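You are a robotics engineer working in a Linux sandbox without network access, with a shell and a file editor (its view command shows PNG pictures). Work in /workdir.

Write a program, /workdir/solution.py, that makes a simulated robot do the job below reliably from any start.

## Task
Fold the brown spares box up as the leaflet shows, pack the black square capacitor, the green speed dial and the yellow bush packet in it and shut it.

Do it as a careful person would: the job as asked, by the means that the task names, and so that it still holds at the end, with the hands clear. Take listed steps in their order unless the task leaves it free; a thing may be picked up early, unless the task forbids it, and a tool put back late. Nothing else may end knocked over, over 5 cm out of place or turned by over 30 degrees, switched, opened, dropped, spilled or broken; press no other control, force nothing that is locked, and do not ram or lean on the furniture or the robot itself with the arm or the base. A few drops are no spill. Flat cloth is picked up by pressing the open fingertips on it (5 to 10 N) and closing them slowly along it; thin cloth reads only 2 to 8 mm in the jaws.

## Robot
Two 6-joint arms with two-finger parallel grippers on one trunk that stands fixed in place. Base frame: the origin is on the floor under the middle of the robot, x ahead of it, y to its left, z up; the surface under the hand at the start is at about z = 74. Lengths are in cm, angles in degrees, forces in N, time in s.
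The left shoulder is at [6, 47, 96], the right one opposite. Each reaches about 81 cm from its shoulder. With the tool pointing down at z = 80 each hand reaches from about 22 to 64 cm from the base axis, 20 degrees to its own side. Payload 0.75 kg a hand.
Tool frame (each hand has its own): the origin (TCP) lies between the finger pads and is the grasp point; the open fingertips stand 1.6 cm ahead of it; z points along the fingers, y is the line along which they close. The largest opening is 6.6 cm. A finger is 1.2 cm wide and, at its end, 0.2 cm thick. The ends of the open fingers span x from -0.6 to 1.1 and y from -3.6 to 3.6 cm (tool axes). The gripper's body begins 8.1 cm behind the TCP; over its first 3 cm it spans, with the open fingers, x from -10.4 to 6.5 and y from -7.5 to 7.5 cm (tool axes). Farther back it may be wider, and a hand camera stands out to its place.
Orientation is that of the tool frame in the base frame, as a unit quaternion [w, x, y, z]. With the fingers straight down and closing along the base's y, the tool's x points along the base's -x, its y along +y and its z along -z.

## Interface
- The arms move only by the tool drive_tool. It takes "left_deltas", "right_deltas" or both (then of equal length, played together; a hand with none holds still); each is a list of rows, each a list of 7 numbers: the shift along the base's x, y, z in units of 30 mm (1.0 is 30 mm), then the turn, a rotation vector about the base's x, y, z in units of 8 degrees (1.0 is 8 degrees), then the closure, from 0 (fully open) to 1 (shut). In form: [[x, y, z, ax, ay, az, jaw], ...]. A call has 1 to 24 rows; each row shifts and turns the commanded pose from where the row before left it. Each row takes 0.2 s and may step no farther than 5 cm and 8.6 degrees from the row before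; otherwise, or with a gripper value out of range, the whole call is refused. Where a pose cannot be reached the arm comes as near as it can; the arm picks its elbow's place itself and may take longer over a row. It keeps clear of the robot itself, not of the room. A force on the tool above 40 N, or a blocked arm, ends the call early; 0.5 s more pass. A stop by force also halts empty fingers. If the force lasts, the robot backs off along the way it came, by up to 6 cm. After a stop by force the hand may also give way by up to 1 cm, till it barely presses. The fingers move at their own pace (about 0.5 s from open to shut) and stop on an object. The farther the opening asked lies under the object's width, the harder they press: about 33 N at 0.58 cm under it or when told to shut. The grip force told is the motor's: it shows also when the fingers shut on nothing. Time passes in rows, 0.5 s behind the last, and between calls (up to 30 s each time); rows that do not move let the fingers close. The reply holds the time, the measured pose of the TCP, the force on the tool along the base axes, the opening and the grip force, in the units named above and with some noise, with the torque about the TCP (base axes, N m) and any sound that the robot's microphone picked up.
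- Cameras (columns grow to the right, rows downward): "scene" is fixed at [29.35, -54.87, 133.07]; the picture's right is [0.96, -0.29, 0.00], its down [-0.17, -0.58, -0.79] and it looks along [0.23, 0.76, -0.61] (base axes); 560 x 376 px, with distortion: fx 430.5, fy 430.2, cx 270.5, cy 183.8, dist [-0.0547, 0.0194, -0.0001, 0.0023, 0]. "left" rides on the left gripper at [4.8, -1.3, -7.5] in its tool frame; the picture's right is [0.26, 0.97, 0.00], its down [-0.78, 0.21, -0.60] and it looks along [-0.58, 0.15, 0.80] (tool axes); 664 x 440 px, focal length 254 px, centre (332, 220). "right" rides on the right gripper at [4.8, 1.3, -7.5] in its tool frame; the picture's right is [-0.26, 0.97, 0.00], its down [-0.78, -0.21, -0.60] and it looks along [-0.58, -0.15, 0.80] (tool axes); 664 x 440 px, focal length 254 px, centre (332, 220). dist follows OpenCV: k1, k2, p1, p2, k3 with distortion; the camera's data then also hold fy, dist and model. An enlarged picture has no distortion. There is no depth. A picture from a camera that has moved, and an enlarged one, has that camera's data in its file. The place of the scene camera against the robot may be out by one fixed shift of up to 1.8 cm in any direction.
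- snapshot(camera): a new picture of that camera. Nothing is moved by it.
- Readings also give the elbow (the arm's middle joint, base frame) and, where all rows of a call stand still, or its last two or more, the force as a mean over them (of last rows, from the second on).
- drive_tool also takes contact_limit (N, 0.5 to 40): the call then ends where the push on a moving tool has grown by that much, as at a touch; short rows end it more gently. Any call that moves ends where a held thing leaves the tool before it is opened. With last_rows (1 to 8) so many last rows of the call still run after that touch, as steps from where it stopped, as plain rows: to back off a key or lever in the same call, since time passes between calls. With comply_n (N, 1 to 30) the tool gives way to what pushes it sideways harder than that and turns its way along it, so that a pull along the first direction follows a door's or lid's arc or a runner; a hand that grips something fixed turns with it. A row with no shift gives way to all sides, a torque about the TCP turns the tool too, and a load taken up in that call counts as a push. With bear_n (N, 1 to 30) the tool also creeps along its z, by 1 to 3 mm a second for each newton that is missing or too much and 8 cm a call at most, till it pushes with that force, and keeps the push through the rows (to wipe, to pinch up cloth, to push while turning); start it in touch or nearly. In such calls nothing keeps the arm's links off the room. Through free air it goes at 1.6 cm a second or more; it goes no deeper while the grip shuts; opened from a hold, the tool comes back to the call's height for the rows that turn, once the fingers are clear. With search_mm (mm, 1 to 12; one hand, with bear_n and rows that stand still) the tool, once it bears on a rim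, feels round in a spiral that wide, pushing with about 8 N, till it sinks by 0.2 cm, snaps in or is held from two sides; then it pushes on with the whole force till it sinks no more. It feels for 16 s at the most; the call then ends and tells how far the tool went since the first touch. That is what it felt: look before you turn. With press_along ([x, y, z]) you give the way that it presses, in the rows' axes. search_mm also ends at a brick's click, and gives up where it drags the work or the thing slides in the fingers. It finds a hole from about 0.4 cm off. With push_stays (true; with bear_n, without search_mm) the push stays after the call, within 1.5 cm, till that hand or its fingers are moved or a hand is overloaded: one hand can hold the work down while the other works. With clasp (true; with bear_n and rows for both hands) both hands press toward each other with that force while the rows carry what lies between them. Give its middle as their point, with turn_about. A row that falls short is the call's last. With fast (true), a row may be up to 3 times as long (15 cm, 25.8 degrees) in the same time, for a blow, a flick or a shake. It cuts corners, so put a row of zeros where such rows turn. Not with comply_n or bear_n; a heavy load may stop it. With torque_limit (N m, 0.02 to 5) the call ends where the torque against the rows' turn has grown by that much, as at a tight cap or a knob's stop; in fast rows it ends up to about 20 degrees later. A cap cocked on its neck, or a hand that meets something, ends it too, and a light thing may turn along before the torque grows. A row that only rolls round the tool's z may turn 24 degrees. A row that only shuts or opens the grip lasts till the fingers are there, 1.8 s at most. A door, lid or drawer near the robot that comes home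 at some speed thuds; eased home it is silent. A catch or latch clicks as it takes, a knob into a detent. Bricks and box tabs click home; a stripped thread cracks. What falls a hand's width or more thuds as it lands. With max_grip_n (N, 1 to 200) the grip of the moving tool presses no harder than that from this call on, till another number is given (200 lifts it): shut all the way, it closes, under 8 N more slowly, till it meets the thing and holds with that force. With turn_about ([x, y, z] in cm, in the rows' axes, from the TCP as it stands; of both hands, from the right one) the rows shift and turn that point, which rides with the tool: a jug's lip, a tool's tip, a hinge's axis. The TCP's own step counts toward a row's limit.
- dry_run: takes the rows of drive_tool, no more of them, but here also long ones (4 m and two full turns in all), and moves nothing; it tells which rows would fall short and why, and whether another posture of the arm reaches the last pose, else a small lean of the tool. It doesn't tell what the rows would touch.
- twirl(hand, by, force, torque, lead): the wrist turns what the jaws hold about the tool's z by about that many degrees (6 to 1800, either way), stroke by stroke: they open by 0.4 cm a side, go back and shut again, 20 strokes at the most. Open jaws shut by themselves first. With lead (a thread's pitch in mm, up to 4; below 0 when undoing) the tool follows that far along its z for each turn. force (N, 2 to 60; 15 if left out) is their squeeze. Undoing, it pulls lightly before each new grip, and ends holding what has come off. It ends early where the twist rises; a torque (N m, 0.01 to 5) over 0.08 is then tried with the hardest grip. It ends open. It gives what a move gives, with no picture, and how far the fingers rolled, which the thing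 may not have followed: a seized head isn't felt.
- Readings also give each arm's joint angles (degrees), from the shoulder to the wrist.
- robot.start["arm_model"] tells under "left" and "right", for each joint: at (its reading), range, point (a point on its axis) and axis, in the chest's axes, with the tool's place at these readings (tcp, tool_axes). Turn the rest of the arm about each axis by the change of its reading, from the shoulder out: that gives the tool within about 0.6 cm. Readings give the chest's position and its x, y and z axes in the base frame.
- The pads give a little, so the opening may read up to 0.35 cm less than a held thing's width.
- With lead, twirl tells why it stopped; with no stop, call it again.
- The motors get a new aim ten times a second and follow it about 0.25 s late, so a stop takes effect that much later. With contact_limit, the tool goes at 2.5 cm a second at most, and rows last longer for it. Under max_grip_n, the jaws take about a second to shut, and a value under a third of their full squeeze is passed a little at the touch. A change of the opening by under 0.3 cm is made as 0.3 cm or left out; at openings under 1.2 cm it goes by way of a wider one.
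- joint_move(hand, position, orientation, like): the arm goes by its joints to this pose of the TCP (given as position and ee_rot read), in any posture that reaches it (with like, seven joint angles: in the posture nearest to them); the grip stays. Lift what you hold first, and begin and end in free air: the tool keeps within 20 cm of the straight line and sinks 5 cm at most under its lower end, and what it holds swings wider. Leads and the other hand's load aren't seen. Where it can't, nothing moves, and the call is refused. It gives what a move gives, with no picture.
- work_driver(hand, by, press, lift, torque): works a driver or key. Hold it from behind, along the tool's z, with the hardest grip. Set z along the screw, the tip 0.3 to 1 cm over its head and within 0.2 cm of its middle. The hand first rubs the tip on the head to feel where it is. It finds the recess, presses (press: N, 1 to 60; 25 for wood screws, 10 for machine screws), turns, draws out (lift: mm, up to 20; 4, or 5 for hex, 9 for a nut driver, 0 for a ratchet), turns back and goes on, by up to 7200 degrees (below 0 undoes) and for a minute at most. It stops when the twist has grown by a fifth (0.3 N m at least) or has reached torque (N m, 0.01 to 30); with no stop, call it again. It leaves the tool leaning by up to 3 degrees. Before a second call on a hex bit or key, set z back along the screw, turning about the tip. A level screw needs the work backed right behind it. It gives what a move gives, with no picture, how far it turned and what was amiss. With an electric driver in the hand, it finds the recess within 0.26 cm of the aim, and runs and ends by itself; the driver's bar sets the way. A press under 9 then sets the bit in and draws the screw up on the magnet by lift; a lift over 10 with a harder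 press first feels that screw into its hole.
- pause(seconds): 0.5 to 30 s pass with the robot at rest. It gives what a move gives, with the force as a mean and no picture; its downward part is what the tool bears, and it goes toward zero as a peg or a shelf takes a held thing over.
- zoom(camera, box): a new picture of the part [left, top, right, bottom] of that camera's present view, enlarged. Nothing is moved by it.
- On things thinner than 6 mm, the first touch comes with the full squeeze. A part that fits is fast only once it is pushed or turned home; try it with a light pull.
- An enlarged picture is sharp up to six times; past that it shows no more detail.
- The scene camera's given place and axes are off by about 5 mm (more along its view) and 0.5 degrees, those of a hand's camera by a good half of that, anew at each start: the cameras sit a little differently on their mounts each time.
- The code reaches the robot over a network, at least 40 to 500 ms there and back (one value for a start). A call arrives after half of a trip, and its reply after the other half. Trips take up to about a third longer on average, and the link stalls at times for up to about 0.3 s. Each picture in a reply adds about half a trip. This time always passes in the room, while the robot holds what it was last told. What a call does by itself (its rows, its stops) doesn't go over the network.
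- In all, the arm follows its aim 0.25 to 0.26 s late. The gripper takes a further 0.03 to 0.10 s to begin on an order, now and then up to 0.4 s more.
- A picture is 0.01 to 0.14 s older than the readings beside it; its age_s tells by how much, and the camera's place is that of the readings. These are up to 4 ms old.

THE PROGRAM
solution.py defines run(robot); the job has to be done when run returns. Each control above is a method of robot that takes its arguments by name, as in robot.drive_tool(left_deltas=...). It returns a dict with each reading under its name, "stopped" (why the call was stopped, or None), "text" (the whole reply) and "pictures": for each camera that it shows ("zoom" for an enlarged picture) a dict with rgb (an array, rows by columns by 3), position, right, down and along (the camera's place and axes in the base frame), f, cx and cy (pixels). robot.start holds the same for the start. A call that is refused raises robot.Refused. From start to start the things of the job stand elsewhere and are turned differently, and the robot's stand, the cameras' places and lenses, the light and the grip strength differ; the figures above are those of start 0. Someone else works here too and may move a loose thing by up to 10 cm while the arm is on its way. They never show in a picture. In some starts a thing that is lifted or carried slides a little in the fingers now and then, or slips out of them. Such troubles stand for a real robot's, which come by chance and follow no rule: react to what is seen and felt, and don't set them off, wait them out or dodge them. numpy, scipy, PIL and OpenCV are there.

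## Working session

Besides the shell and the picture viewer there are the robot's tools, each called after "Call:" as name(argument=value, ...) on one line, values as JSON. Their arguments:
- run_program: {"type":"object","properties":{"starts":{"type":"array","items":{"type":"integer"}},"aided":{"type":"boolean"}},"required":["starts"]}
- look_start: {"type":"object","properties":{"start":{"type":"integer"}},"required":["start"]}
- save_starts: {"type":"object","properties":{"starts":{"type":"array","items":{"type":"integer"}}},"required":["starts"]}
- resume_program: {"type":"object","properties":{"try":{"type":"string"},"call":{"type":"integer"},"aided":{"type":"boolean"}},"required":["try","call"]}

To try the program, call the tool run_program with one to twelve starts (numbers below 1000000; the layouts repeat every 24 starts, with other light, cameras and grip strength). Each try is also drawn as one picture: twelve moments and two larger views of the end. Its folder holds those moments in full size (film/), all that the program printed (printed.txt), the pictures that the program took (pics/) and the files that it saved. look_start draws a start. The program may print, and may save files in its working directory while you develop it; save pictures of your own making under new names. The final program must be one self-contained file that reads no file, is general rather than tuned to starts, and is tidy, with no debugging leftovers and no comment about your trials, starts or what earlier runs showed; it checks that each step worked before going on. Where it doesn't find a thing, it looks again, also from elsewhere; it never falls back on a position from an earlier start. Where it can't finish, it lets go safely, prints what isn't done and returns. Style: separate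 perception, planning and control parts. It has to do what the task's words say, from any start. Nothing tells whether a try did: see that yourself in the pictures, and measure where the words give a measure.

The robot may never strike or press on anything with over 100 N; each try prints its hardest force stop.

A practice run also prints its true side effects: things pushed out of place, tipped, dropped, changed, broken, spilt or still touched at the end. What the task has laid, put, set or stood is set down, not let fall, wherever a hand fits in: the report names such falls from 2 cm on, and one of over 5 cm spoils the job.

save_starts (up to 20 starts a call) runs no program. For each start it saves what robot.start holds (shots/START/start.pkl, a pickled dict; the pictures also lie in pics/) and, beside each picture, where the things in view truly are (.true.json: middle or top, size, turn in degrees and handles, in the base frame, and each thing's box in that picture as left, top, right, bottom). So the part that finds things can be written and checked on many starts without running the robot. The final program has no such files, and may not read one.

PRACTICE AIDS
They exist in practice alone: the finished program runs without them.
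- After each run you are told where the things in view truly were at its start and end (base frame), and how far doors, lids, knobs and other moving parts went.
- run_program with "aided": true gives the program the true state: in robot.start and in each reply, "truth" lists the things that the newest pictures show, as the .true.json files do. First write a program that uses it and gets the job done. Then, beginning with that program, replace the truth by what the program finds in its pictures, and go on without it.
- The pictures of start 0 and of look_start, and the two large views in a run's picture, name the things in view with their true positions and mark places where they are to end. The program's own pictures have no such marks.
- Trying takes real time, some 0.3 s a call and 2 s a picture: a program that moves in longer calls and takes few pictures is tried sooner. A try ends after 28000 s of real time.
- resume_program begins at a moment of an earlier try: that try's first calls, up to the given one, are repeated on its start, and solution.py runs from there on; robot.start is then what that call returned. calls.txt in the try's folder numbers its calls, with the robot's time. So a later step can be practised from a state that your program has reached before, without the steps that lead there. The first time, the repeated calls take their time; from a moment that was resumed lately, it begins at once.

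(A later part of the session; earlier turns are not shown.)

```bash
cd /workdir/dev; cat plan.py
```

```text
from itertools import product
from scipy.spatial.distance import cdist
from geom import *

# ---------------------------------------------------------------- planning

PLATFORM_X, PLATFORM_Z = 19.5, 85.0      # the robot's own body, with the room that it wants
CLEAR_Z = TABLE_Z + 9                    # fingertips travel at least this high
SKEWS = (12, -12, 24, -24)
WALLS = ('front', 'top', 'inner')


def lean(tilt, heading, roll=0.0):
    """Tool axes with the fingers tilted from the vertical toward a heading."""
    out = vec(cosd(heading), sind(heading), 0)
    return frame(out * sind(tilt) - UP * cosd(tilt), np.cross(UP, out)) @ turn(UP, roll)


def pad_axes(inward, tilt, skew, finger, twist=0.0):
    """Tool axes with that finger's pad facing inward, and upward by tilt.

    The tool leans sideways by skew; twist brings the lower corner of the fingertip to the fore."""
    across = np.cross(UP, inward)
    normal = inward * cosd(tilt) + UP * sind(tilt) + across * np.sign(skew) * np.tan(np.radians(twist))
    down = inward * sind(tilt) - UP * cosd(tilt)
    return frame(down * cosd(skew) + across * sind(skew), -finger * normal)


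def bearing_of(side, point):
    reach = point - SHOULDER[side]
    return np.degrees(np.arctan2(reach[1], reach[0]))


def signs(name):
    """On which side of the box (far: 1) and at which end (back: 1) a panel is."""
    return (1 if 'far' in name else -1), (-1 if 'front' in name else 1)


def placed(balls, position, axes):
    return np.c_[balls[:, :3] @ axes.T + position, balls[:, 3]]


def arm_balls(side, q, width):
    position, axes, _, pivots = chain(side, q)
    forearm = np.c_[np.linspace(pivots[3], pivots[2], 7)[1:], np.full(6, 3.2)]
    return np.vstack([placed(gripper_balls(side, width), position, axes), forearm])


def gap(balls, others):
    return (cdist(balls[:, :3], others[:, :3]) - balls[:, 3:] - others[:, 3]).min()


def gap_to_points(balls, points):
    return (cdist(balls[:, :3], points).min(1) - balls[:, 3]).min()


def gap_to_platform(balls):
    return (np.linalg.norm(np.maximum(balls[:, [0, 2]] - (PLATFORM_X, PLATFORM_Z), 0), axis=1) - balls[:, 3]).min()


def height_of(balls):
    return (balls[:, 2] - balls[:, 3]).min() - TABLE_Z


class Stance:
    """One way to take a fingertip through some steps, and how much room the arm has on it.

    It begins at a ready point above the first step. ease is the scarcest margin, as a share of what is wanted."""

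    def __init__(self, side, finger, steps, rims, ready=None):
        self.side, self.finger, self.steps, self.axes = side, finger, steps, steps[0].axes
        first = steps[0].point
        self.ready = replace(steps[0], point=vec(*first[:2], max(CLEAR_Z, first[2] + 3.5)) if ready is None else ready)
        self.ease, margins, balls, postures = -np.inf, [], [], []
        for step in [self.ready] + steps[:-1:max(1, len(steps) // 4)] + steps[-1:]:
            position = step.point - step.axes @ fingertip(finger, step.width)
            q = inverse(side, position, step.axes)
            if q is None or postures and np.abs(q - postures[-1]).max() > 120:
                return
            stretch = np.linalg.norm(position - step.axes[:, 2] * HAND - SHOULDER[side])
            margins += [(60.3 - stretch) / 2.5, (JOINT_HIGH[1] - q[1]) / 8, (JOINT_HIGH[4] - q[4]) / 10,
                        (175 - np.abs(q[[2, 3, 5]]).max()) / 15, (q[4] - 5) / 12]
            postures.append(q)
            balls.append(arm_balls(side, q, step.width))
        self.start, self.balls = postures[0], np.vstack(balls)
        self.ease = min(*margins, gap_to_platform(self.balls) + 0.5, height_of(self.balls) / 2.5, gap_to_points(self.balls, rims) / 2)

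    def follow_box(self, old, new):
        """Carries the steps along with a box that has shifted."""
        spin = new.axes @ old.axes.T
        self.steps = [replace(step, point=new.at(*old.local(step.point)), axes=spin @ step.axes) for step in self.steps]


def best(stances):
    """The stance with most room; earlier ones win where there is plenty."""
    stance = max(stances, key=lambda s: min(s.ease, 1.2))
    if stance.ease <= 0:
        raise Trouble('no arm can get at it there')
    return stance


def rate_pairs(firsts, seconds):
    usable = [[s for s in stances if s.ease > 0] for stances in (firsts, seconds)]
    top = (0.0, None, None)
    for a, b in product(*usable):
        if min(a.ease, b.ease, 1.3) > top[0]:
            top = max(top, (min(a.ease, b.ease, (gap(a.balls, b.balls) - 1.5) / 3, 1.3), a, b), key=lambda pair: pair[0])
    return top


def best_pair(firsts, seconds):
    """The two stances, one for each arm, that leave most room."""
    ease, first, second = rate_pairs(firsts, seconds)
    if ease <= 0:
        raise Trouble('the arms cannot get at it there')
    return first, second


HOME = {side: inverse(side, vec(33, s * 30, 101), lean(10, -s * 30)) for side, s in (('left', 1), ('right', -1))}


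def plan_route(now, goals, widths, rims):
    """Joint angles through which the arms swing to their goals, clear of each other and of all on the table."""
    def room(state):
        balls = {side: np.vstack([arm_balls(side, q, widths[side]), placed(finger_balls(widths[side]), *forward(side, q))])
                 for side, q in state.items()}
        moving = np.vstack([balls[side] for side in goals])
        return min(gap(*balls.values()) - 4, height_of(moving) - 6, gap_to_points(moving, rims) - 2, gap_to_platform(moving) - 0.5)

    def raised(state):
        poses = {side: forward(side, state[side]) for side in goals}
        higher = {side: inverse(side, p + UP * np.clip(98 - p[2], 0, 10), R) for side, (p, R) in poses.items()}
        return state | {side: q for side, q in higher.items() if q is not None and np.abs(q - state[side]).max() < 60}

    mix = lambda left, right: {'left': left['left'], 'right': right['right']}
    end, home = now | goals, now | {side: HOME[side] for side in goals}
    wanted, rated = min(0, room(now), room(end)) - 0.3, []
    for a, b in ((now, end), (raised(now), raised(end))):
        for between in ([], [mix(b, a)], [mix(a, b)], [mix(home, a), mix(home, b)], [mix(a, home), mix(b, home)],
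                        [home, mix(home, b)], [home, mix(b, home)]):
            states = [now, a, *between, b, end]
            legs = [(p, q) for p, q in zip(states, states[1:]) if any(np.abs(p[s] - q[s]).max() > 0.05 for s in goals)]
            least = min((room({s: p[s] + (q[s] - p[s]) * share for s in p}) for p, q in legs
                         for share in np.linspace(0.05, 1, 14)), default=0.0)
            rated.append((least, [{side: q[side] for side in goals} for _, q in legs]))
            if least >= wanted:
                return rated[-1][1]
    least, route = max(rated, key=lambda pair: pair[0])
    if least < wanted - 2.5:
        raise Trouble('there is no clear way for the arms')
    return route


def viewing(side, target, tilt, heading, distance, across, rims):
    """A stance in which the camera has the target in the part of its picture that the fingers leave clear."""
    sight = lean(tilt, heading)[:, 2]
    axes = frame(sight, across) @ turn(Y, 13) @ turn(UP, 15 if side == 'left' else -15)
    point = target - sight * distance + axes @ (fingertip(0, OPEN) - CAMERA[side])
    return Stance(side, 0, [Step(point, axes, OPEN)], rims, ready=point)


def plan_look(box, focus=(0, 4), distance=38):
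    """Two views of the box, one from each side."""
    target, rims = box.at(*focus, 2), box.rims()
    views = {'left': product((25, 33, 42), (-90, -70, -50, -30)), 'right': product((28, 36, 44), (55, 35, 75, 15))}
    return best_pair(*[[viewing(side, target, *view, distance, box.axes @ Y, rims) for view in own] for side, own in views.items()])


def plan_calibration(box):
    """Pairs of views of the flat blank with the wrists turned in many ways."""
    rims, pairs = box.rims(), []
    for tilt, aside, roll, distance in ((12, 0, 60, 24), (40, 25, 120, 30), (42, -30, 20, 26), (20, -20, -60, 30), (38, 20, -120, 24)):
        options = []
        for side, y, s in (('left', 17, 1), ('right', -7, -1)):
            target = box.at(0, y)
            headings = [bearing_of(side, target) + s * (aside + more) for more in (0, -25, 25)]
            options.append([viewing(side, target, tilt + more, heading, distance, lean(0, heading, s * roll)[:, 1], rims)
                            for more, heading in product((0, 8, 16, 24), headings)])
        ease, *pair = rate_pairs(*options)
        if ease > 0.3:
            pairs.append(pair)
    return pairs


def pressing_stances(side, points, rims, tilts=(15, 23, 30, 37, 45)):
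    """Ways to press with the shut fingers on these points."""
    heading = bearing_of(side, points[0])
    return [Stance(side, 0, [Step(p, lean(tilt, heading + aside, roll), 0.0) for p in points], rims)
            for tilt, aside, roll in product(tilts, (0, -20, 20, -40, 40), (0, -45, 45, -90, 90, -140, 140))]


def holders(side, box, spots, rims=None):
    rims = box.rims() if rims is None else rims
    return [stance for spot in spots for stance in pressing_stances(side, [box.at(*spot, CARD)], rims)]


def plan_drag(box, goal):
    """Both hands press on the blank and slide it."""
    rims = np.vstack([box.rims(), goal.rims()])
    front = (-2, -5) if box.angles['inner'] > 5 else (-11.5, -5)
    spots = {'right': product((0, 4), front), 'left': product((0, 4), (19, 15))}
    options = [[stance for spot in own for stance in
                pressing_stances(side, [box.at(*spot, CARD), goal.at(*spot, CARD)], rims, (15, 23, 30, 37))]
               for side, own in spots.items()]
    return best_pair(*options)


@dataclass
class Fold:
    """A panel that is lifted off the table and folded over. Places are in the box frame."""
    name: str
    inward: np.ndarray
    width: float
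    pry_at: tuple
    crease_at: tuple
    hold_at: tuple
    worker: str
    tilts: tuple

    def point(self, box, at, angle):
        """Where the pad's tip is when it holds the panel at this angle."""
        hinge, inward = box.at(*at, CARD / 2), box.axes @ self.inward
        out = -inward * cosd(angle) + UP * sind(angle)
        if angle <= 90:
            return hinge + out * self.width - UP * min(1.3, self.width * sind(angle)) - inward * 0.15
        return hinge + out * (self.width - 1.3) + (-inward * sind(angle) - UP * cosd(angle)) * 0.25


FOLDS = {fold.name: fold for fold in (
    Fold('far side', -X, 5.25, (HALF, -2), (HALF, 5), ((-5, -5), (-5, -2), (-3, -3)), 'left', (12,)),
    Fold('near side', X, 5.25, (-HALF, -2), (-HALF, 5), ((5, -5), (5, -2), (5, 0), (3, -3)), 'left', (10,)),
    Fold('inner', Y, 5.15, (0, -13.8), (0, -13.8), ((0, 4), (0, 2)), 'right', (20,)),
    Fold('far wing', -X, 4.42, (WING_X, 20.5), (WING_X, 24), ((-5.5, 16.5), (-5.5, 19)), 'left', (12,)),
    Fold('near wing', X, 4.42, (-WING_X, 20.5), (-WING_X, 23), ((2, 16.5), (4, 18), (4, 20.5)), 'left', (10, 20)),
    Fold('flap', -Y, 4.49, (-1, FLAP_Y), (1, FLAP_Y), ((-3, 16.5), (0, 16.5)), 'left', (25,)),
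)}


def plan_fold(box, fold, limit):
    inward = box.axes @ fold.inward
    path = [fold.point(box, fold.pry_at, 0) - inward * 1.2, fold.point(box, fold.pry_at, 70),
            fold.point(box, fold.crease_at, 30) - inward * 1.5, fold.point(box, fold.crease_at, limit)]
    rims = box.rims([name for name in PANELS if fold.name in (name, PANELS[name][0])])
    workers = [Stance(fold.worker, finger, [Step(p, pad_axes(inward, tilt, skew, finger, 15), OPEN) for p in path], rims)
               for tilt, skew, finger in product(fold.tilts, SKEWS, (1, -1))]
    return best_pair(workers, holders(OTHER[fold.worker], box, fold.hold_at))


def ear_point(box, name, angle, lever=4.4):
    """Where a fingertip is when it holds the ear at this angle from outside."""
    s, e = signs(name)
    wall = box.angles[PANELS[name][0]]
    hinge = vec(s * (HALF + 1.6 * cosd(wall)), e * EAR_Y, 1.7)
    flat, inward = Y * e, vec(-s * sind(wall), 0, cosd(wall))
    along, outside = flat * cosd(angle) + inward * sind(angle), flat * sind(angle) - inward * cosd(angle)
    x, y, _ = hinge + along * lever + outside * (0.15 + 0.7 * abs(sind(angle)))
    return box.at(x, y, np.interp(angle, (60, 150), (2.3, 1.7)))


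def plan_ear(box, name):
    s, e = signs(name)
    side = 'left' if e > 0 else 'right'
    rims, inward = box.rims([name]), -s * box.axes @ X
    path = [ear_point(box, name, min(box.angles[name] - 40, 20), 5.5), ear_point(box, name, 90), ear_point(box, name, 130)]
    workers = [Stance(side, finger, [Step(p, pad_axes(inward, 10, skew * s * e, finger), width)
                                     for p, width in zip(path, (OPEN, 3.5, 3.5))], rims)
               for skew, finger in product((20, 28, 12), (1, -1))]
    return best_pair(workers, holders(OTHER[side], box, [(-s * x, -e * y) for x, y in ((2, 3), (2, 11), (4, -3))], rims))


def plan_nudge(box, name, angle):
    """The shut fingers lean a standing side wall over to this angle."""
    s, _ = signs(name)
    outside = 1 if angle > box.angles[name] else -1
    inward, rims = -s * box.axes @ X, box.rims([name, name.replace('side', 'back ear')])
    spot = lambda a, off: box.at(s * (HALF + WALL * cosd(a) + outside * off), 4.5, 4.2)
    path = [spot(box.angles[name], 2.2), spot(angle, 0.5)]
    workers = [Stance('left', 0, [Step(p, pad_axes(inward, 8, skew * s, finger), 0.0) for p in path], rims)
               for skew, finger in product((20, 28, 12, 36), (1, -1))]
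    return best_pair(workers, holders('right', box, [(-s * x, y) for x, y in ((2, -3), (2, 0), (4, 3))]))


def plan_pull(box):
    """The right hand stands the inner wall up, pinches it and draws the front wall up by it."""
    rims, inward, fold = box.rims(WALLS), box.axes @ Y, FOLDS['inner']
    along = lambda a: vec(0, -cosd(a), sind(a))

    def pinch(front, tilt):
        crease = vec(0, -HALF, CARD / 2) + WALL * along(front) + 0.67 * along((front + 90 - tilt) / 2)
        return box.at(*(crease + np.interp(front, (0, 25), (3.0, 2.1)) * along(90 - tilt)))

    workers = []
    for skew, finger in product((0, *SKEWS), (1, -1)):
        axes = lambda tilt: pad_axes(inward, tilt, skew, finger)
        steps = [Step(fold.point(box, (0, -14.1), box.angles['inner']) - inward * 1.8, axes(15), OPEN)]
        steps += [Step(pinch(front, tilt), axes(tilt), 0.0) for front, tilt in zip(range(0, 101, 10), np.linspace(15, 0, 11))]
        workers.append(Stance('right', finger, steps, rims))
    return best_pair(workers, holders('left', box, ((0, -2), (0, 0)), rims))


# The leading fingertip's way over the front wall: y from the wall's foot, z, the tool's tilt, the opening.
ROLL = ((-8.5, 7.5, 30, 0), (-5.2, 8.3, 30, 0), (-3.2, 9.0, 30, 0), (-1.2, 9.3, 30, 2), (0.6, 9.0, 30, 4), (1.7, 8.3, 30, 5.5),
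        (2.2, 7.6, 28, 5.5), (2.5, 6.9, 26, 5.3), (2.8, 6.0, 23, 5.0), (3.0, 5.0, 19, 4.6), (3.2, 4.0, 14, 4.2),
        (3.2, 3.0, 9, 3.9), (3.0, 2.0, 4, 3.6), (2.7, 1.4, 0, 3.2))


def plan_roll(box):
    """The right hand rolls the inner wall over and clamps it; the left holds the base and then presses on the rim."""
    rims, inward = box.rims(WALLS), box.axes @ Y
    holding, pressers = holders('left', box, ((0, 2), (0, 4)), rims), []
    for tilt, aside, x, roll in product((66, 62), (0, 15, -15, 30), (4.5, -4.5, 6, -6), (0, 90, -90)):
        axes, point = lean(tilt, box.yaw - 90 + aside, roll), box.at(x, -HALF - 0.8, 6.0)
        pressers.append(Stance('left', 0, [Step(point, axes, 0.0)], rims, ready=point - axes[:, 2] * 6 + UP * 4))
    plans = []
    for x, skew, finger in product((0, -2, 2, -4, 4), (0, *SKEWS), (1, -1)):
        steps = [Step(box.at(x, y - HALF, z), pad_axes(inward, tilt, skew, -finger), width) for y, z, tilt, width in ROLL]
        worker = Stance('right', finger, steps, rims)
        if worker.ease > 0:
            point = box.at(x, 0.8 - HALF, 1.5)
            clamp = Stance('right', finger, [Step(point, steps[-1].axes, 1.5)], rims, ready=point)
            (a, _, holder), (b, _, presser) = rate_pairs([worker], holding), rate_pairs([clamp], pressers)
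            plans.append((min(a, b), worker, holder, presser))
    ease, *plan = max(plans, key=lambda plan: plan[0], default=[0])
    if ease <= 0:
        raise Trouble('the arms cannot get at the front wall there')
    return plan


def plan_carry(box, goal):
    """The right hand takes the finished tray by its front wall."""
    rims = box.rims((*WALLS, 'near front ear', 'far front ear'))
    return best(Stance('right', 0, [Step(b.at(0, -7.8, 2.2), pad_axes(b.axes @ Y, 0, skew, finger), 3.5) for b in (box, goal)], rims)
                for skew, finger in product((0, *SKEWS), (1, -1)))


def plan_item_look(box, target):
    """Two views of a spot on the table, both from the robot's side."""
    rims = box.rims()
    return best_pair(*[[viewing(side, target + Y * s * 5, tilt, -s * heading, distance, Y, rims)
                        for distance, tilt, heading in product((36, 42), (25, 35, 45), (30, 50, 10))]
                       for side, s in (('left', 1), ('right', -1))])


def plan_pack(box, item, others):
    """How to take the item, and how to set it down in its slot. Its pads stay upright throughout."""
    rims = box.rims()
    obstacles = np.vstack([rims] + [other.corners() for other in others])

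    def stance(side, spot, tilt, heading, roll, width, lift):
        axes = lean(tilt, heading, roll)
        point = spot + axes[:, 2] * vec(0.9, 0.9, 0) + UP * (0.45 + 0.6 * sind(tilt) + lift)
        made = Stance(side, 0, [Step(point, axes, width)], rims, ready=vec(*point[:2], CLEAR_Z + 0.5 + lift))
        fingers = placed(finger_balls(width), point - axes @ fingertip(0, width), axes)
        made.ease = min(made.ease, gap_to_points(fingers, obstacles) / 0.6)
        return made

    options = []
    for side, tilt, roll in product(SHOULDER, (0, 12, 22, 32, 40, 47, 54), (0, 180)):
        radial = bearing_of(side, item.place)
        if item.round:
            grips = [(radial + aside, item.size[0], 0.0) for aside in range(-90, 91, 30)]
        else:
            grips = [(item.yaw + 90 * k + off, item.size[1 - k % 2], abs(off) / 50 + 0.45 * (k % 2))
                     for k in range(4) for off in (0, 12, -12, 24, -24)]
        for heading, width, cost in grips:
            take = stance(side, item.place, tilt, heading, roll, min(OPEN, width + 2.8), 0.0)
            if take.ease > 0:
                options.append((min(take.ease, 1) - cost - tilt / 120, take, tilt, roll, width))
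    for _, take, tilt, roll, width in sorted(options, key=lambda option: -option[0])[:8]:
        slot = box.at(*item.slot, CARD)
        puts = [stance(take.side, slot, tilt - less, bearing_of(take.side, slot) + aside, roll, width + 1.0, 1.5 * sind(less))
                for less, aside in product((0, 10, 20, 30), (0, 25, -25, 50, -50, 80, -80)) if less <= tilt + 10]
        put = max(puts, key=lambda s: min(s.ease, 0.8))
        if put.ease > 0.1:
            return take, put
    raise Trouble(f'no hand can get at the {item.name}')


def lid_edge(box, angle, radius=20.6):
    """A point on the back wall and lid, swung up together about the back wall's foot."""
    return box.at(0, HALF + radius * cosd(angle), CARD / 2 + radius * sind(angle))


def plan_lid_hold(box):
    """The right fingers lie across the near side wall, out of the lid's way."""
    rims = box.rims()
    return best(Stance('right', 0, [Step(box.at(-6.9, -3.7, 5.5), lean(tilt, box.yaw + heading, roll), 0.0)], rims)
                for tilt, heading, roll in product((55, 60), (45, 30), (180, 0)))


def plan_lid_lift(box):
    """The left hand pinches the flap and draws lid and back wall up by it."""
    inward, rims = box.axes @ Y, box.rims(['flap'])
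    tilts = {a: np.interp(a, (0, 60), (box.angles['flap'] - 90, 30)) for a in range(0, 61, 10)}
    grip = lambda a: lid_edge(box, a, 20.6 + min(a, 10) * 0.04) + (UP * cosd(tilts[a]) - inward * sind(tilts[a])) * 1.5
    return best(Stance('left', 0, [Step(grip(a), pad_axes(inward, tilt, skew, finger), 4.0) for a, tilt in tilts.items()], rims)
                for skew, finger in product((0, *SKEWS), (1, -1)))


def lid_face(box, angle, radius=11.7):
    """Where a fingertip pushes on the outside of the lid while the back wall stands upright."""
    return box.at(0, HALF - radius * sind(angle) + 0.5 * cosd(angle), 5.47 + radius * cosd(angle) + 0.5 * sind(angle))


def plan_lid_sweep(box):
    """The left fingers get under the lid's end, stand the back wall up, and push the lid over."""
    inward, rims = box.axes @ Y, box.rims(PANELS)
    under = lambda a: lid_edge(box, a, 20.5) - (inward * cosd(64) + UP * sind(64)) * np.interp(a, (22, 70), (4.5, 3.5)) + inward * 0.6
    path = [under(22) + inward * 4] + [under(a) for a in range(22, 71, 12)]
    path += [lid_edge(box, 77, 12), lid_edge(box, 88, 9), lid_face(box, 10, 6), lid_face(box, 22, 9)]
    path += [lid_face(box, a) for a in (35, 47, 58, 68, 76, 84, 90)]
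    tilts = [48] * 11 + [46, 43, 40, 38, 36, 35]
    return best(Stance('left', 0, [Step(p, lean(tilt, box.yaw - 90 + aside, roll), 0.0) for p, tilt in zip(path, tilts)],
                       rims, ready=path[0] + UP * 9 + inward * 3) for aside, roll in product((0, 15, 30), (180, 0)))


def plan_tuck(box):
    """The right fingers push the flap in over the front wall."""
    rims = box.rims(PANELS)
    return best(Stance('right', 0, [Step(box.at(0, y, 7.8), lean(tilt, box.yaw + heading, roll), 0.0)
                                    for y in (-13, -9.5, -8.5, -7.5, -6.8, -6.2)], rims, ready=box.at(0, -15, 12))
                for tilt, heading, roll in product((45, 40, 35), (75, 60, 45), (180, 0)))
```

```bash
cd /workdir/dev; cat job_old.py dbg_old.py
```

```text
from dbg import *

PARK = {'left': (vec(34, 30, 100), lean(10, -35)), 'right': (vec(34, -16, 100), lean(10, 45))}
ASIDE = {'left': vec(0, 9, 7), 'right': vec(0, -9, 7)}
OTHER = {'left': 'right', 'right': 'left'}

@dataclass
class Fold:
    """A panel that is lifted off the table and folded over. Places are in the box frame."""
    name: str
    inward: np.ndarray
    width: float
    pry_at: tuple
    crease_at: tuple
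    hold_at: tuple
    worker: str
    tilts: tuple
    limit: float

FOLDS = {f.name: f for f in (
    Fold('far side', -X, 5.25, (HALF, -2), (HALF, 5), ((-5, -5), (-5, -2), (-3, -3)), 'left', (12,), 139),
    Fold('near side', X, 5.25, (-HALF, -2), (-HALF, 5), ((5, -5), (5, -2), (5, 0), (3, -3)), 'left', (10,), 137),
    Fold('inner', Y, 5.15, (0, -13.8), (0, -13.8), ((0, 4), (0, 2)), 'right', (20,), 60),
    Fold('far wing', -X, 4.42, (WING_X, 20), (WING_X, 24), ((-5.5, 16.5),), 'left', (12,), 170),
    Fold('near wing', X, 4.42, (-WING_X, 20), (-WING_X, 23), ((2, 16.5),), 'left', (10, 20), 170),
    Fold('flap', -Y, 4.49, (-1, FLAP_Y), (3, FLAP_Y), ((-3, 16.5),), 'left', (25,), 170),
)}
SKEWS = (0, 12, -12, 24, -24)

def arc_point(box, fold, at, angle):
    """Where the pad's tip is when it holds the panel at this angle."""
    hinge, inward = box.at(*at, CARD / 2), box.axes @ fold.inward
    out = -inward * cosd(angle) + UP * sind(angle)
    if angle <= 90:
        return hinge + out * fold.width - UP * min(1.3, fold.width * sind(angle)) - inward * 0.15
    return hinge + out * (fold.width - 1.3) + (-inward * sind(angle) - UP * cosd(angle)) * 0.25

def plan_fold(box, fold):
    inward = box.axes @ fold.inward
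    path = [arc_point(box, fold, fold.pry_at, 0) - inward * 1.2, arc_point(box, fold, fold.pry_at, 70),
            arc_point(box, fold, fold.crease_at, 30) - inward * 1.5, arc_point(box, fold, fold.crease_at, fold.limit)]
    rims = box.rims([n for n in PANELS if fold.name in (n, PANELS[n][0])])
    workers = [Stance(fold.worker, finger, [Step(p, pad_axes(inward, tilt, skew, finger, 15), OPEN) for p in path], rims)
               for tilt, skew, finger in product(fold.tilts, SKEWS[1:], (1, -1))]
    return best_pair(workers, [st for p in fold.hold_at for st in pressing_stances(OTHER[fold.worker], [box.at(*p, CARD)], box.rims())])

def ear_point(box, name, angle, lever=4.4):
    """Where a fingertip is when it holds the ear at this angle from outside."""
    s, e = (1 if 'far' in name else -1), (1 if 'back' in name else -1)
    wall = box.angles[PANELS[name][0]]
    hinge = vec(s * (HALF + 1.6 * cosd(wall)), e * EAR_Y, 1.7)
    flat, inward = Y * e, vec(-s * sind(wall), 0, cosd(wall))
    along, outside = flat * cosd(angle) + inward * sind(angle), flat * sind(angle) - inward * cosd(angle)
    x, y, _ = hinge + along * lever + outside * (0.15 + 0.7 * abs(sind(angle)))
    return box.at(x, y, np.interp(angle, (60, 150), (2.3, 1.7)))

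def plan_ear(box, name):
    s = 1 if 'far' in name else -1
    side, e = ('left', 1) if 'back' in name else ('right', -1)
    rims, inward = box.rims([name]), -s * box.axes @ X
    path = [ear_point(box, name, -40, 5.5), ear_point(box, name, 90), ear_point(box, name, 130)]
    workers = [Stance(side, finger, [Step(p, pad_axes(inward, 10, skew * s * e, finger), 3.5) for p in path], rims)
               for skew, finger in product((20, 28, 12), (1, -1))]
    holders = [st for x, y in ((2, 3), (2, 11), (4, -3)) for st in pressing_stances(OTHER[side], [box.at(-s * x, -e * y, CARD)], rims)]
    return best_pair(workers, holders)

def pull_point(box, angle, tilt):
    """Where the fingertips are when they pinch the inner wall and the front wall stands at this angle."""
    along = lambda a: vec(0, -cosd(a), sind(a))
    strip = (angle + 90 - tilt) / 2
    return box.at(*(vec(0, -HALF, CARD / 2) + WALL * along(angle) + 0.67 * along(strip) + np.interp(angle, (0, 25), (3.0, 2.1)) * along(90 - tilt)))

# The leading fingertip's way: y from the foot of the front wall, z, the tool's tilt, the opening.
RAISE = ((-8.0, 6.5, 30, 0), (-5.0, 6.5, 30, 0), (-3.0, 6.9, 30, 0), (-1.0, 7.2, 30, 2), (0.4, 7.2, 30, 4), (1.2, 7.2, 30, 4.5))
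ROLL = ((1.9, 7.1, 30, 4.5), (2.5, 6.9, 30, 5.0), (2.9, 6.4, 28, 5.3), (3.1, 5.8, 23, 5.0), (3.2, 5.0, 19, 4.6), (3.2, 4.0, 14, 4.2), (3.2, 3.0, 9, 3.9), (3.0, 2.0, 4, 3.6),
        (2.7, 1.4, 0, 3.2))

def plan_roll(box):
    rims = box.rims(['front', 'top', 'inner'])
    inward = box.axes @ Y
    holders = [st for y in (2, 4) for st in pressing_stances('left', [box.at(0, y, CARD)], rims)]
    pressers = [Stance('left', 0, [Step(box.at(x, -HALF - 0.4, 5.6), lean(tilt, box.yaw - 90 + aside, roll), 0.0)], rims)
                for tilt, aside, x, roll in product((50, 55, 45), (0, 15, 30, 45, -15), (6, -6), (0, 180))]
    plans = []
    for x, skew, finger in product((0, 2, -2), SKEWS, (1, -1)):
        steps = [Step(box.at(x, y - HALF, z), pad_axes(inward, tilt, skew, -finger), width) for y, z, tilt, width in RAISE + ROLL]
        worker = Stance('right', finger, steps, rims)
        if worker.ease > 0:
            clamp = Stance('right', finger, [Step(box.at(x, 0.8 - HALF, 1.5), steps[-1].axes, 0.9)], rims)
            (a, _, holder), (b, _, presser) = best_pair([worker], holders), best_pair([clamp], pressers)
            plans.append((min(a, b), worker, holder, presser))
    return max(plans, key=lambda plan: plan[0])

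def plan_pull(box):
    rims = box.rims(['front', 'top', 'inner'])
    inward, fold = box.axes @ Y, FOLDS['inner']
    angle = box.angles['inner']
    workers = []
    for skew, finger in product(SKEWS, (1, -1)):
        axes = lambda tilt: pad_axes(inward, tilt, skew, finger)
        steps = [Step(arc_point(box, fold, (0, -14.1), angle) - inward * 1.8, axes(15), OPEN)]
        steps += [Step(pull_point(box, a, tilt), axes(tilt), 0.0) for a, tilt in zip(range(0, 101, 10), np.linspace(15, 0, 11))]
        workers.append(Stance('right', finger, steps, rims))
    return best_pair(workers, [st for y in (-2, 0) for st in pressing_stances('left', [box.at(0, y, CARD)], rims)])

class Job:
    N = 12
    def __init__(s, robot, prev=None):
        s.robot = robot; s.hands = LogHands(robot); s.eyes = TruthEyes(robot, prev); s.look()
        s.left, s.right = s.hands.left, s.hands.right

    def look(s, cams=('scene',)):
        s.eyes.take(s.hands.reply); s.box = s.hands.box = s.eyes.look(cams); log('LOOK', s.hands.reply['time'], s.box)

    def park(s, *arms):
        s.hands.swing({a: (*PARK[a.side], 0, OPEN) for a in arms or (s.left, s.right)})

    def approach(s, stance, point, width):
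        h = s.hands; arm = h.arms[stance.side]
        above = vec(*point[:2], max(TABLE_Z + 9, point[2] + 3))
        h.swing({arm: (above + ASIDE[arm.side], stance.axes, stance.finger, width)})
        h.move(arm, Step(above), Step(point + UP * 1.0), pace=3)
        h.settle(arm, point, tolerance=0.2)
        return arm

    def alight(s, stance, point):
        h = s.hands
        arm = s.approach(stance, point + UP * 0.9, stance.steps[0].width)
        h.move(arm, Step(point + UP * 0.3, rows=3))
        h.land(arm, 3)
        return arm

    def hold(s, stance, brace=ZERO, newtons=23):
        h = s.hands; arm = s.alight(stance, stance.steps[0].point)
        h.move(arm, Step(push=-UP * newtons * 0.7, rows=3))
        h.bearing({arm: arm.rows_along([Step(push=arm.push + brace, rows=6)], 1)}, newtons, push_stays=True); h.show(arm, 'hold')
        return arm

    def withdraw(s, *arms):
        above = {a: vec(*a.tip[:2], max(a.tip[2], TABLE_Z + 9)) for a in arms}
        s.hands.play({a: a.rows_along([Step(p), Step(p + ASIDE[a.side])], 3) for a, p in above.items()})

    def lift(s, *arms):
        s.hands.back_off({a: UP * 4 for a in arms})
        s.withdraw(*arms)

    def finish(s, holder):
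        s.withdraw(s.hands.other(holder)); s.lift(holder); s.park(); s.look(('scene', 'left', 'right'))

    def shift_box(s, x, y, yaw):
        h, box = s.hands, s.box
        spots = {s.right: (0, -2 if box.angles['inner'] > 5 else -11.5, CARD), s.left: (0, 19, CARD)}
        goal = Box(x, y, box.yaw + np.clip(yaw - box.yaw, -28, 28), box.angles)
        options = [pressing_stances(arm.side, [box.at(*p), goal.at(*p)], box.rims()) for arm, p in spots.items()]
        sc, *stances = best_pair(*[[o for o in op if o.ease > 1.0][:12] or op for op in options]); log('shift', round(sc, 2), *map(desc, stances))
        for stance in stances:
            s.alight(stance, stance.steps[0].point)
        N = 14
        h.bearing({a: a.rows_along([Step(push=-UP * N * 0.6, rows=6)], 1) for a in spots}, N)
        ends = {arm: goal.at(*box.local(arm.tip)) for arm in spots}
        for _ in range(4):
            lag = {a: (end - a.tip) * vec(1, 1, 0) for a, end in ends.items()}
            most = max(map(np.linalg.norm, lag.values()))
            if most < 0.6: break
            h.bearing({a: a.rows_along([Step(a.target[0] + v * 0.1, push=(0.5 * v / most - 0.6 * UP) * N, rows=4), Step(a.target[0] + v, rows=int(most / 0.4) + 2)], 1) for a, v in lag.items()}, N)
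        h.bearing({a: a.rows_along([Step(push=-UP * N * 0.6, rows=3)], 1) for a in spots}, N)
        s.lift(*spots)

    def place(s, x, y, yaw=0):
        for _ in range(4):
            if np.linalg.norm(s.box.origin[:2] - (x, y)) < 1.3 and abs(s.box.yaw - yaw) < 4: return
            s.shift_box(x, y, yaw); s.park(); s.look()

    def pry(s, fold, stance, N=None):
        h, box = s.hands, s.box; N = N or s.N
        hinge, inward = box.at(*fold.pry_at), box.axes @ fold.inward
        arm = s.alight(stance, hinge - inward * (fold.width + 1.2))
        for i in range(6):
            before = arm.tip
            h.bearing({arm: arm.rows_along([Step(arm.target[0] + inward * 0.7, rows=3)], 1)}, 2)
            if i and (arm.tip - before) @ inward < 0.25: break
        h.show(arm, 'edge%d' % i)
        for i in range(3):
            missing = N + 2 + arm.force @ inward
            if missing < 2: break
            h.bearing({arm: arm.rows_along([Step(push=arm.push + inward * missing * 0.8, rows=4)], 1)}, 2)
        h.show(arm, 'load%d' % i)
        floor, o, angle = arm.tip[2], [], 0
        for k in range(12):
            out = -inward * cosd(angle) + UP * sind(angle)
            ahead = inward * sind(angle + 5) + UP * cosd(angle + 5)
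            before = arm.tip
            h.play({arm: arm.rows_along([Step(arm.target[0] + ahead * 0.7, rows=4)], 1)}, bear_n=N, press_along=list(map(float, -out)))
            angle = np.degrees(np.arcsin(np.clip((arm.tip[2] - floor) / fold.width, 0, 1)))
            o.append(f"{angle:.0f}/{(arm.tip - before) @ -out:.1f}/{arm.force @ out:.0f}")
            if angle > 45 or (arm.tip - before) @ -out > 1.2: break
        log(*o); h.show(arm, 'top')
        h.back_off({arm: -inward * 4 + UP})

    def crease(s, fold, stance, dwell):
        h, box = s.hands, s.box; arm = h.arms[stance.side]
        inward = box.axes @ fold.inward
        tip = lambda a: arc_point(box, fold, fold.crease_at, a)
        angle = np.clip(box.angles[fold.name], 28, 75)
        start = tip(angle) - inward * 1.5
        if arm.tip[2] > TABLE_Z + 12: s.approach(stance, start, OPEN)
        else:
            h.move(arm, Step(vec(*arm.tip[:2], TABLE_Z + 7)), Step(vec(*start[:2], TABLE_Z + 7)))
            h.settle(arm, start)
        def step(a):
            return Step(tip(a), push=(inward * sind(a) + UP * cosd(a)) * np.interp(a, (angle, 170), (1, 8)))
        h.move(arm, *[step(a) for a in np.arange(angle + 5, fold.limit, 7)], step(fold.limit), pace=0.7); h.show(arm, 'arc')
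        for t in range(0, dwell, 30): log(tstr(s.robot.pause(seconds=min(30, dwell - t))))
        h.move(arm, *[step(a) for a in np.arange(fold.limit - 10, 85, -10)], Step(tip(80) - inward * 1.5, push=ZERO), pace=1)
        h.back_off({arm: UP * 4}); s.eyes.seed(fold.name, 0.62 * fold.limit); s.eyes.take(h.reply)

    def fold(s, name, dwell=0):
        fold = FOLDS[name]
        sc, worker, holder = plan_fold(s.box, fold); log(name, round(sc, 2), desc(worker), desc(holder))
        arm = s.hold(holder, -6 * s.box.axes @ fold.inward)
        s.look()
        for _ in range(3):
            if s.box.angles[name] < (8 if name == 'inner' else 18):
                s.pry(fold, worker); s.look(('scene', worker.side))
        if s.box.angles[name] > 18 and name != 'inner':
            dwell is None or s.crease(fold, worker, dwell)
        s.finish(arm)

    def ear(s, name, reach=130, dwell=0, nudge=False):
        h, box = s.hands, s.box
        sc, worker, holder = plan_ear(s.box, name); log(name, round(sc, 2), desc(worker), desc(holder))
        held = s.hold(holder, newtons=14)
        at = lambda *a: ear_point(box, name, *a)
        arm = s.approach(worker, at(-40, 5.5), OPEN); s.robot.snapshot(camera=worker.side)
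        if reach:
            h.trace = []
            h.follow(arm, [Step(at(b), width=np.interp(b, (0, 50), (OPEN, 3.5))) for b in np.linspace(0, reach, reach // 17 + 1)], 0.6); log(*h.trace); h.trace = None
            if dwell: s.robot.pause(seconds=dwell)
            h.move(arm, *[Step(at(b)) for b in np.arange(reach - 15, 29, -15)], Step(at(20, 5)), pace=1); h.show(arm, 'back')
        if nudge:
            sx, sy = (1 if 'far' in name else -1), (1 if 'back' in name else -1)
            h.follow(arm, [Step(box.at(sx * x, sy * y, 4), width=0) for x, y in ((12, 12), (12, 6.5), (9.5, 6), (8.0, 6))], 1); h.show(arm, 'nudge')
            h.move(arm, Step(box.at(sx * 11.5, sy * 6, 4)), pace=0.6); h.show(arm, 'back')
        arm.resync(); s.eyes.take(h.reply)
        s.finish(held)

    def pull(s, dwell=10):
        h, box = s.hands, s.box; inward = box.axes @ Y
        sc, worker, holder = plan_pull(s.box); log('pull', round(sc, 2), desc(worker), desc(holder))
        held = s.hold(holder, newtons=22)
        steps = worker.steps; fold = FOLDS['inner']
        arm = s.approach(worker, steps[0].point, OPEN); s.robot.snapshot(camera='right')
        h.trace = []
        h.follow(arm, [Step(arc_point(box, fold, (0, -14.1), a)) for a in np.arange(box.angles['inner'] + 10, 65, 15)] + [Step(steps[1].point)], 0.6)
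        h.move(arm, Step(width=0.0, rows=10), Step(rows=3)); h.show(arm, 'pinched')
        h.follow(arm, steps[2:], 0.5); log(*h.trace); h.trace = None
        h.show(arm, 'pulled')
        s.robot.pause(seconds=dwell)
        h.move(arm, Step(width=2.0, rows=4), Step(arm.target[0] - inward * 3, width=OPEN), pace=0.6); h.show(arm, 'open')
        h.back_off({arm: UP * 4}); h.show(arm, 'off')
        s.eyes.take(h.reply)
        s.finish(held)

    def roll(s):
        h, box = s.hands, s.box; inward = box.axes @ Y
        sc, worker, holder, presser = plan_roll(s.box); log('roll', round(sc, 2), desc(worker), desc(holder), desc(presser), box.local(presser.steps[0].point))
        held = s.hold(holder, newtons=15)
        steps = worker.steps
        arm = s.approach(worker, steps[0].point, 0.0); fix = ZERO
        h.trace = []
        h.follow(arm, steps[1:len(RAISE)], 0.5); log(*h.trace); h.trace = None
        h.show(arm, 'raised')
        h.verbose = True
        h.follow(arm, [replace(st, point=st.point + fix) for st in steps[len(RAISE):]], 0.5); h.verbose = False
        h.show(arm, 'rolled')
        arm.finger = -arm.finger
        h.move(arm, Step(width=0.0, rows=8), Step(rows=4)); h.show(arm, 'squeeze')
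        return presser

    def lock(s, presser):
        h, box = s.hands, s.box
        h.move(s.right, Step(width=0.0, rows=5), max_grip_n=6); h.show(s.right, 'eased'); log(h.reply['right_grasp_force'])
        arm = s.left
        h.back_off({arm: UP * 7})
        point = presser.steps[0].point; away = -presser.axes[:, 2] * vec(1, 1, 0)
        h.move(arm, Step(box.at(0, 10, 11)))
        h.swing({arm: (point + away * 14 + UP * 6, presser.axes, 0, 0.0)})
        h.move(arm, Step(point + away * 3 + UP * 2.5), pace=2)
        h.settle(arm, point + UP * 1.2, tolerance=0.2)
        h.land(arm, 3); h.show(arm, 'landed')
        for N in (10, 16, 22, 27):
            h.bearing({arm: arm.rows_along([Step(push=-UP * N * 0.7, rows=8)], 1)}, N); h.show(arm, 'N%d' % N)
        h.back_off({arm: UP * 4}); h.show(arm, 'off')
        h.move(s.right, Step(width=3.0, rows=5), max_grip_n=200); h.show(s.right, 'open')
        h.move(arm, Step(arm.tip + away * 10 + UP * 3))
        h.back_off({s.right: UP * 7})
        s.withdraw(s.right); s.park(); s.look(('scene', 'left', 'right'))

    def clamp(s, x=0):
        h, box = s.hands, s.box; inward = box.axes @ Y
        stance = max((Stance('right', 0, [Step(box.at(x, -7.8, 1.0), pad_axes(inward, 0, skew, finger), 4.0)], box.rims(['front', 'top', 'inner', 'near front ear', 'far front ear']))
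                      for skew, finger in product((0, 12, -12, 24, -24), (1, -1))), key=lambda st: min(st.ease, 1.2))
        log('clamp', desc(stance))
        arm = s.approach(stance, stance.steps[0].point, 4.0)
        h.move(arm, Step(width=0.0, rows=8), Step(push=-UP * 3, rows=3)); h.show(arm, 'clamped')
        return arm

    def close(s):
        h, box = s.hands, s.box; inward = box.axes @ Y
        best = lambda stances: max(stances, key=lambda st: min(st.ease, 1.2))
        stance = best(Stance('right', 0, [Step(box.at(-6.9, -3.7, 5.5), lean(tilt, box.yaw + heading, roll), 0.0)], box.rims())
                      for tilt, heading, roll in product((55, 60), (45, 30), (180, 0)))
        held = s.hold(stance, newtons=18); s.look(); box = s.box
        polar = lambda y, z, r, a: box.at(0, y + r * cosd(a), z + r * sind(a))
        tilt = lambda a: a * 0.6
        grip = lambda a: polar(HALF, 0.15, 20.6 + min(a, 10) * 0.04, a) + (UP * cosd(tilt(a)) - inward * sind(tilt(a))) * 1.5
        stance = best(Stance('left', 0, [Step(grip(a), pad_axes(inward, tilt(a), skew, finger), 0.0) for a in range(0, 61, 10)], box.rims(['flap']))
                      for skew, finger in product((0, 12, -12), (1, -1)))
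        log('lift', desc(stance))
        arm = s.approach(stance, stance.steps[0].point, 4.0); s.look(('scene', 'left', 'right'))
        h.move(arm, Step(width=0.0, rows=8), Step(rows=3)); h.show(arm, 'pinched')
        h.verbose = True
        h.follow(arm, stance.steps[1:], 0.8); h.verbose = False
        s.robot.pause(seconds=6)
        h.move(arm, *stance.steps[-2:2:-1], Step(width=4.0, rows=5), pace=0.8); h.show(arm, 'open')
        h.back_off({arm: -arm.axes[:, 2] * 5}); s.look(('scene', 'left')); box = s.box
        edge = lambda a, run: polar(HALF, 0.15, 20.5, a) - (inward * cosd(64) + UP * sind(64)) * run + inward * 0.6
        face = lambda r, a: polar(HALF, 5.47, r, 90 + a) + (inward * cosd(a) + UP * sind(a)) * 0.5
        path = [edge(22, 4.5) + inward * 4] + [edge(a, np.interp(a, (22, 70), (4.5, 3.5))) for a in range(22, 71, 12)] + \
               [polar(HALF, 0.15, 12, 77), polar(HALF, 0.15, 9, 88), face(6, 10), face(9, 22)] + [face(11.7, a) for a in (35, 47, 58, 68, 76, 84, 90)]
        stance = best(Stance('left', 0, [Step(p, lean(tilt, box.yaw - 90 + aside, roll), 0.0) for p, tilt in zip(path, [48] * 11 + [46, 43, 40, 38, 36, 35])], box.rims(PANELS))
                      for aside, roll in product((0, 15, 30), (180, 0)))
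        log('sweep', desc(stance))
        steps = stance.steps
        h.move(arm, Step(arm.tip + inward * 10 + UP * 2))
        h.swing({arm: (steps[0].point + UP * 9 + inward * 3, stance.axes, 0, 0.0)})
        h.settle(arm, steps[0].point, tolerance=0.3)
        h.verbose = True
        h.follow(arm, steps[1:12], 1.0)
        h.back_off({held: UP * 0.7 - held.axes[:, 2] * 5}); h.move(held, Step(held.tip - inward * 8 + UP * 3))
        s.look(('scene', 'right')); box = s.box
        stance = best(Stance('right', 0, [Step(box.at(0, y, 7.8), lean(tilt, box.yaw + heading, roll), 0.0) for y in (-12, -6)], box.rims(PANELS))
                      for tilt, heading, roll in product((45, 40, 35), (75, 60, 45), (180, 0)))
        log('tuck', desc(stance))
        h.swing({held: (box.at(0, -14, 12), stance.axes, 0, 0.0)})
        h.settle(held, box.at(0, -12, 7.8))
        h.follow(arm, steps[12:14], 0.7)
        s.look(('scene', 'right')); box = s.box
        h.follow(held, [Step(box.at(0, y, 7.8)) for y in (-9.5, -8.5, -7.5, -6.8, -6.2)], 0.5)
        h.follow(arm, steps[14:15], 0.5)
        h.move(held, Step(held.tip - inward * 5 + UP))
        h.follow(arm, steps[15:], 0.7)
        h.land(arm, 5); h.land(arm, 12)
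        h.back_off({arm: UP * 1.5}); h.move(arm, Step(arm.tip + UP * 3))
        h.verbose = False
        s.robot.snapshot(camera='right')
from plan import *
import lib0
from lib0 import log,tstr
NAME={'left side':'near side','right side':'far side','left front ear':'near front ear','right front ear':'far front ear','left back ear':'near back ear','right back ear':'far back ear','front wall':'front','wall top':'top','inner wall':'inner','back wall':'back','lid':'lid','lid flap':'flap','left lid wing':'near wing','right lid wing':'far wing'}
def _repr(s): return f"box({s.origin[0]:.1f},{s.origin[1]:.1f},{s.yaw:.0f}) "+' '.join(f"{''.join(w[0] for w in k.split()) if ' ' in k else k}={v:.0f}" for k,v in s.angles.items() if abs(v)>1)
Box.__repr__=_repr
def desc(st):
    z=st.axes[:,2]; return f"{st.side[0]} tilt{np.degrees(np.arccos(-z[2])):.0f} az{np.degrees(np.arctan2(z[1],z[0])):.0f} x{st.axes[:,0].round(1)} f{st.finger} ease{st.ease:.1f}@{int(np.argmin(st.margins))-len(st.margins)}"
import pickle,os,glob
class TruthEyes:
    def __init__(s,robot,prev=None):
        s.robot=robot; s.T={}; s.H={}; s.known={}
        if prev and os.path.exists(f'/workdir/runs/{prev}/T.pkl'):
            s.H={t:v for t,v in pickle.load(open(f'/workdir/runs/{prev}/T.pkl','rb')).items() if t<=robot.start['time']+0.01}
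            s.T=dict(s.H[max(s.H)])
        s.take(robot.start)
    def seed(s,name,angle): s.T['brown spares box '+{v:k for k,v in NAME.items()}[name]]={'now':angle}
    def take(s,r):
        s.T.update({t['name']:t for t in r.get('truth',[])})
        if 'time' in r: s.H[r['time']]=dict(s.T); pickle.dump(s.H,open('T.pkl','wb'))
    def look(s,cams=('scene',)):
        for c in cams: s.take(s.robot.snapshot(camera=c))
        return s.box()
    def box(s):
        b=s.T['brown spares box']
        return Box(*b['centre'][:2],b['yaw'],{NAME[n[17:]]:t['now'] for n,t in s.T.items() if n[17:] in NAME})
class LogHands(Hands):
    verbose=False; box=None; trace=None
    def play(s,rows,**o):
        try: ok=super().play(rows,**o)
        finally:
            ex=[l for l in s.reply['text'].split('\n') if not l.startswith(('left_','right_','time','chest','truth','stops so','left j','right j'))]
            if ex and not('contact_limit' in o and 'limit at 40' not in ex[0]): log('TXT',s.reply['time'],[e[:200] for e in ex])
        if s.trace is not None:
            a=list(rows)[0]; s.trace.append('(%.1f,%.1f)['%tuple(s.box.local(a.tip)[1:])+s.changes()+']')
        if s.verbose:
            for a in rows: s.show(a)
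        return ok
    def show(s,a,tag=''):
        b=s.box; log(tag,a.side[0],s.reply['time'],b.local(a.tip).round(2),'F',(b.axes.T@a.force).round(0),'w%.1f'%a.opening,'|',s.changes())
    last={}
    def changes(s):
        w=tstr(s.reply).replace(', ',',').split(); now=dict(x.split('=') for x in w if '=' in x); pose=' '.join(x for x in w if '=' not in x)
        o=[f'{k}={v}' for k,v in now.items() if s.last.get(k)!=v]+([pose.replace(',74.1]',']').replace(',74.2]',']').replace(' t0','')] if pose!=s.last.get('pose') else [])
        s.last.update(now,pose=pose); return ' '.join(o)
```

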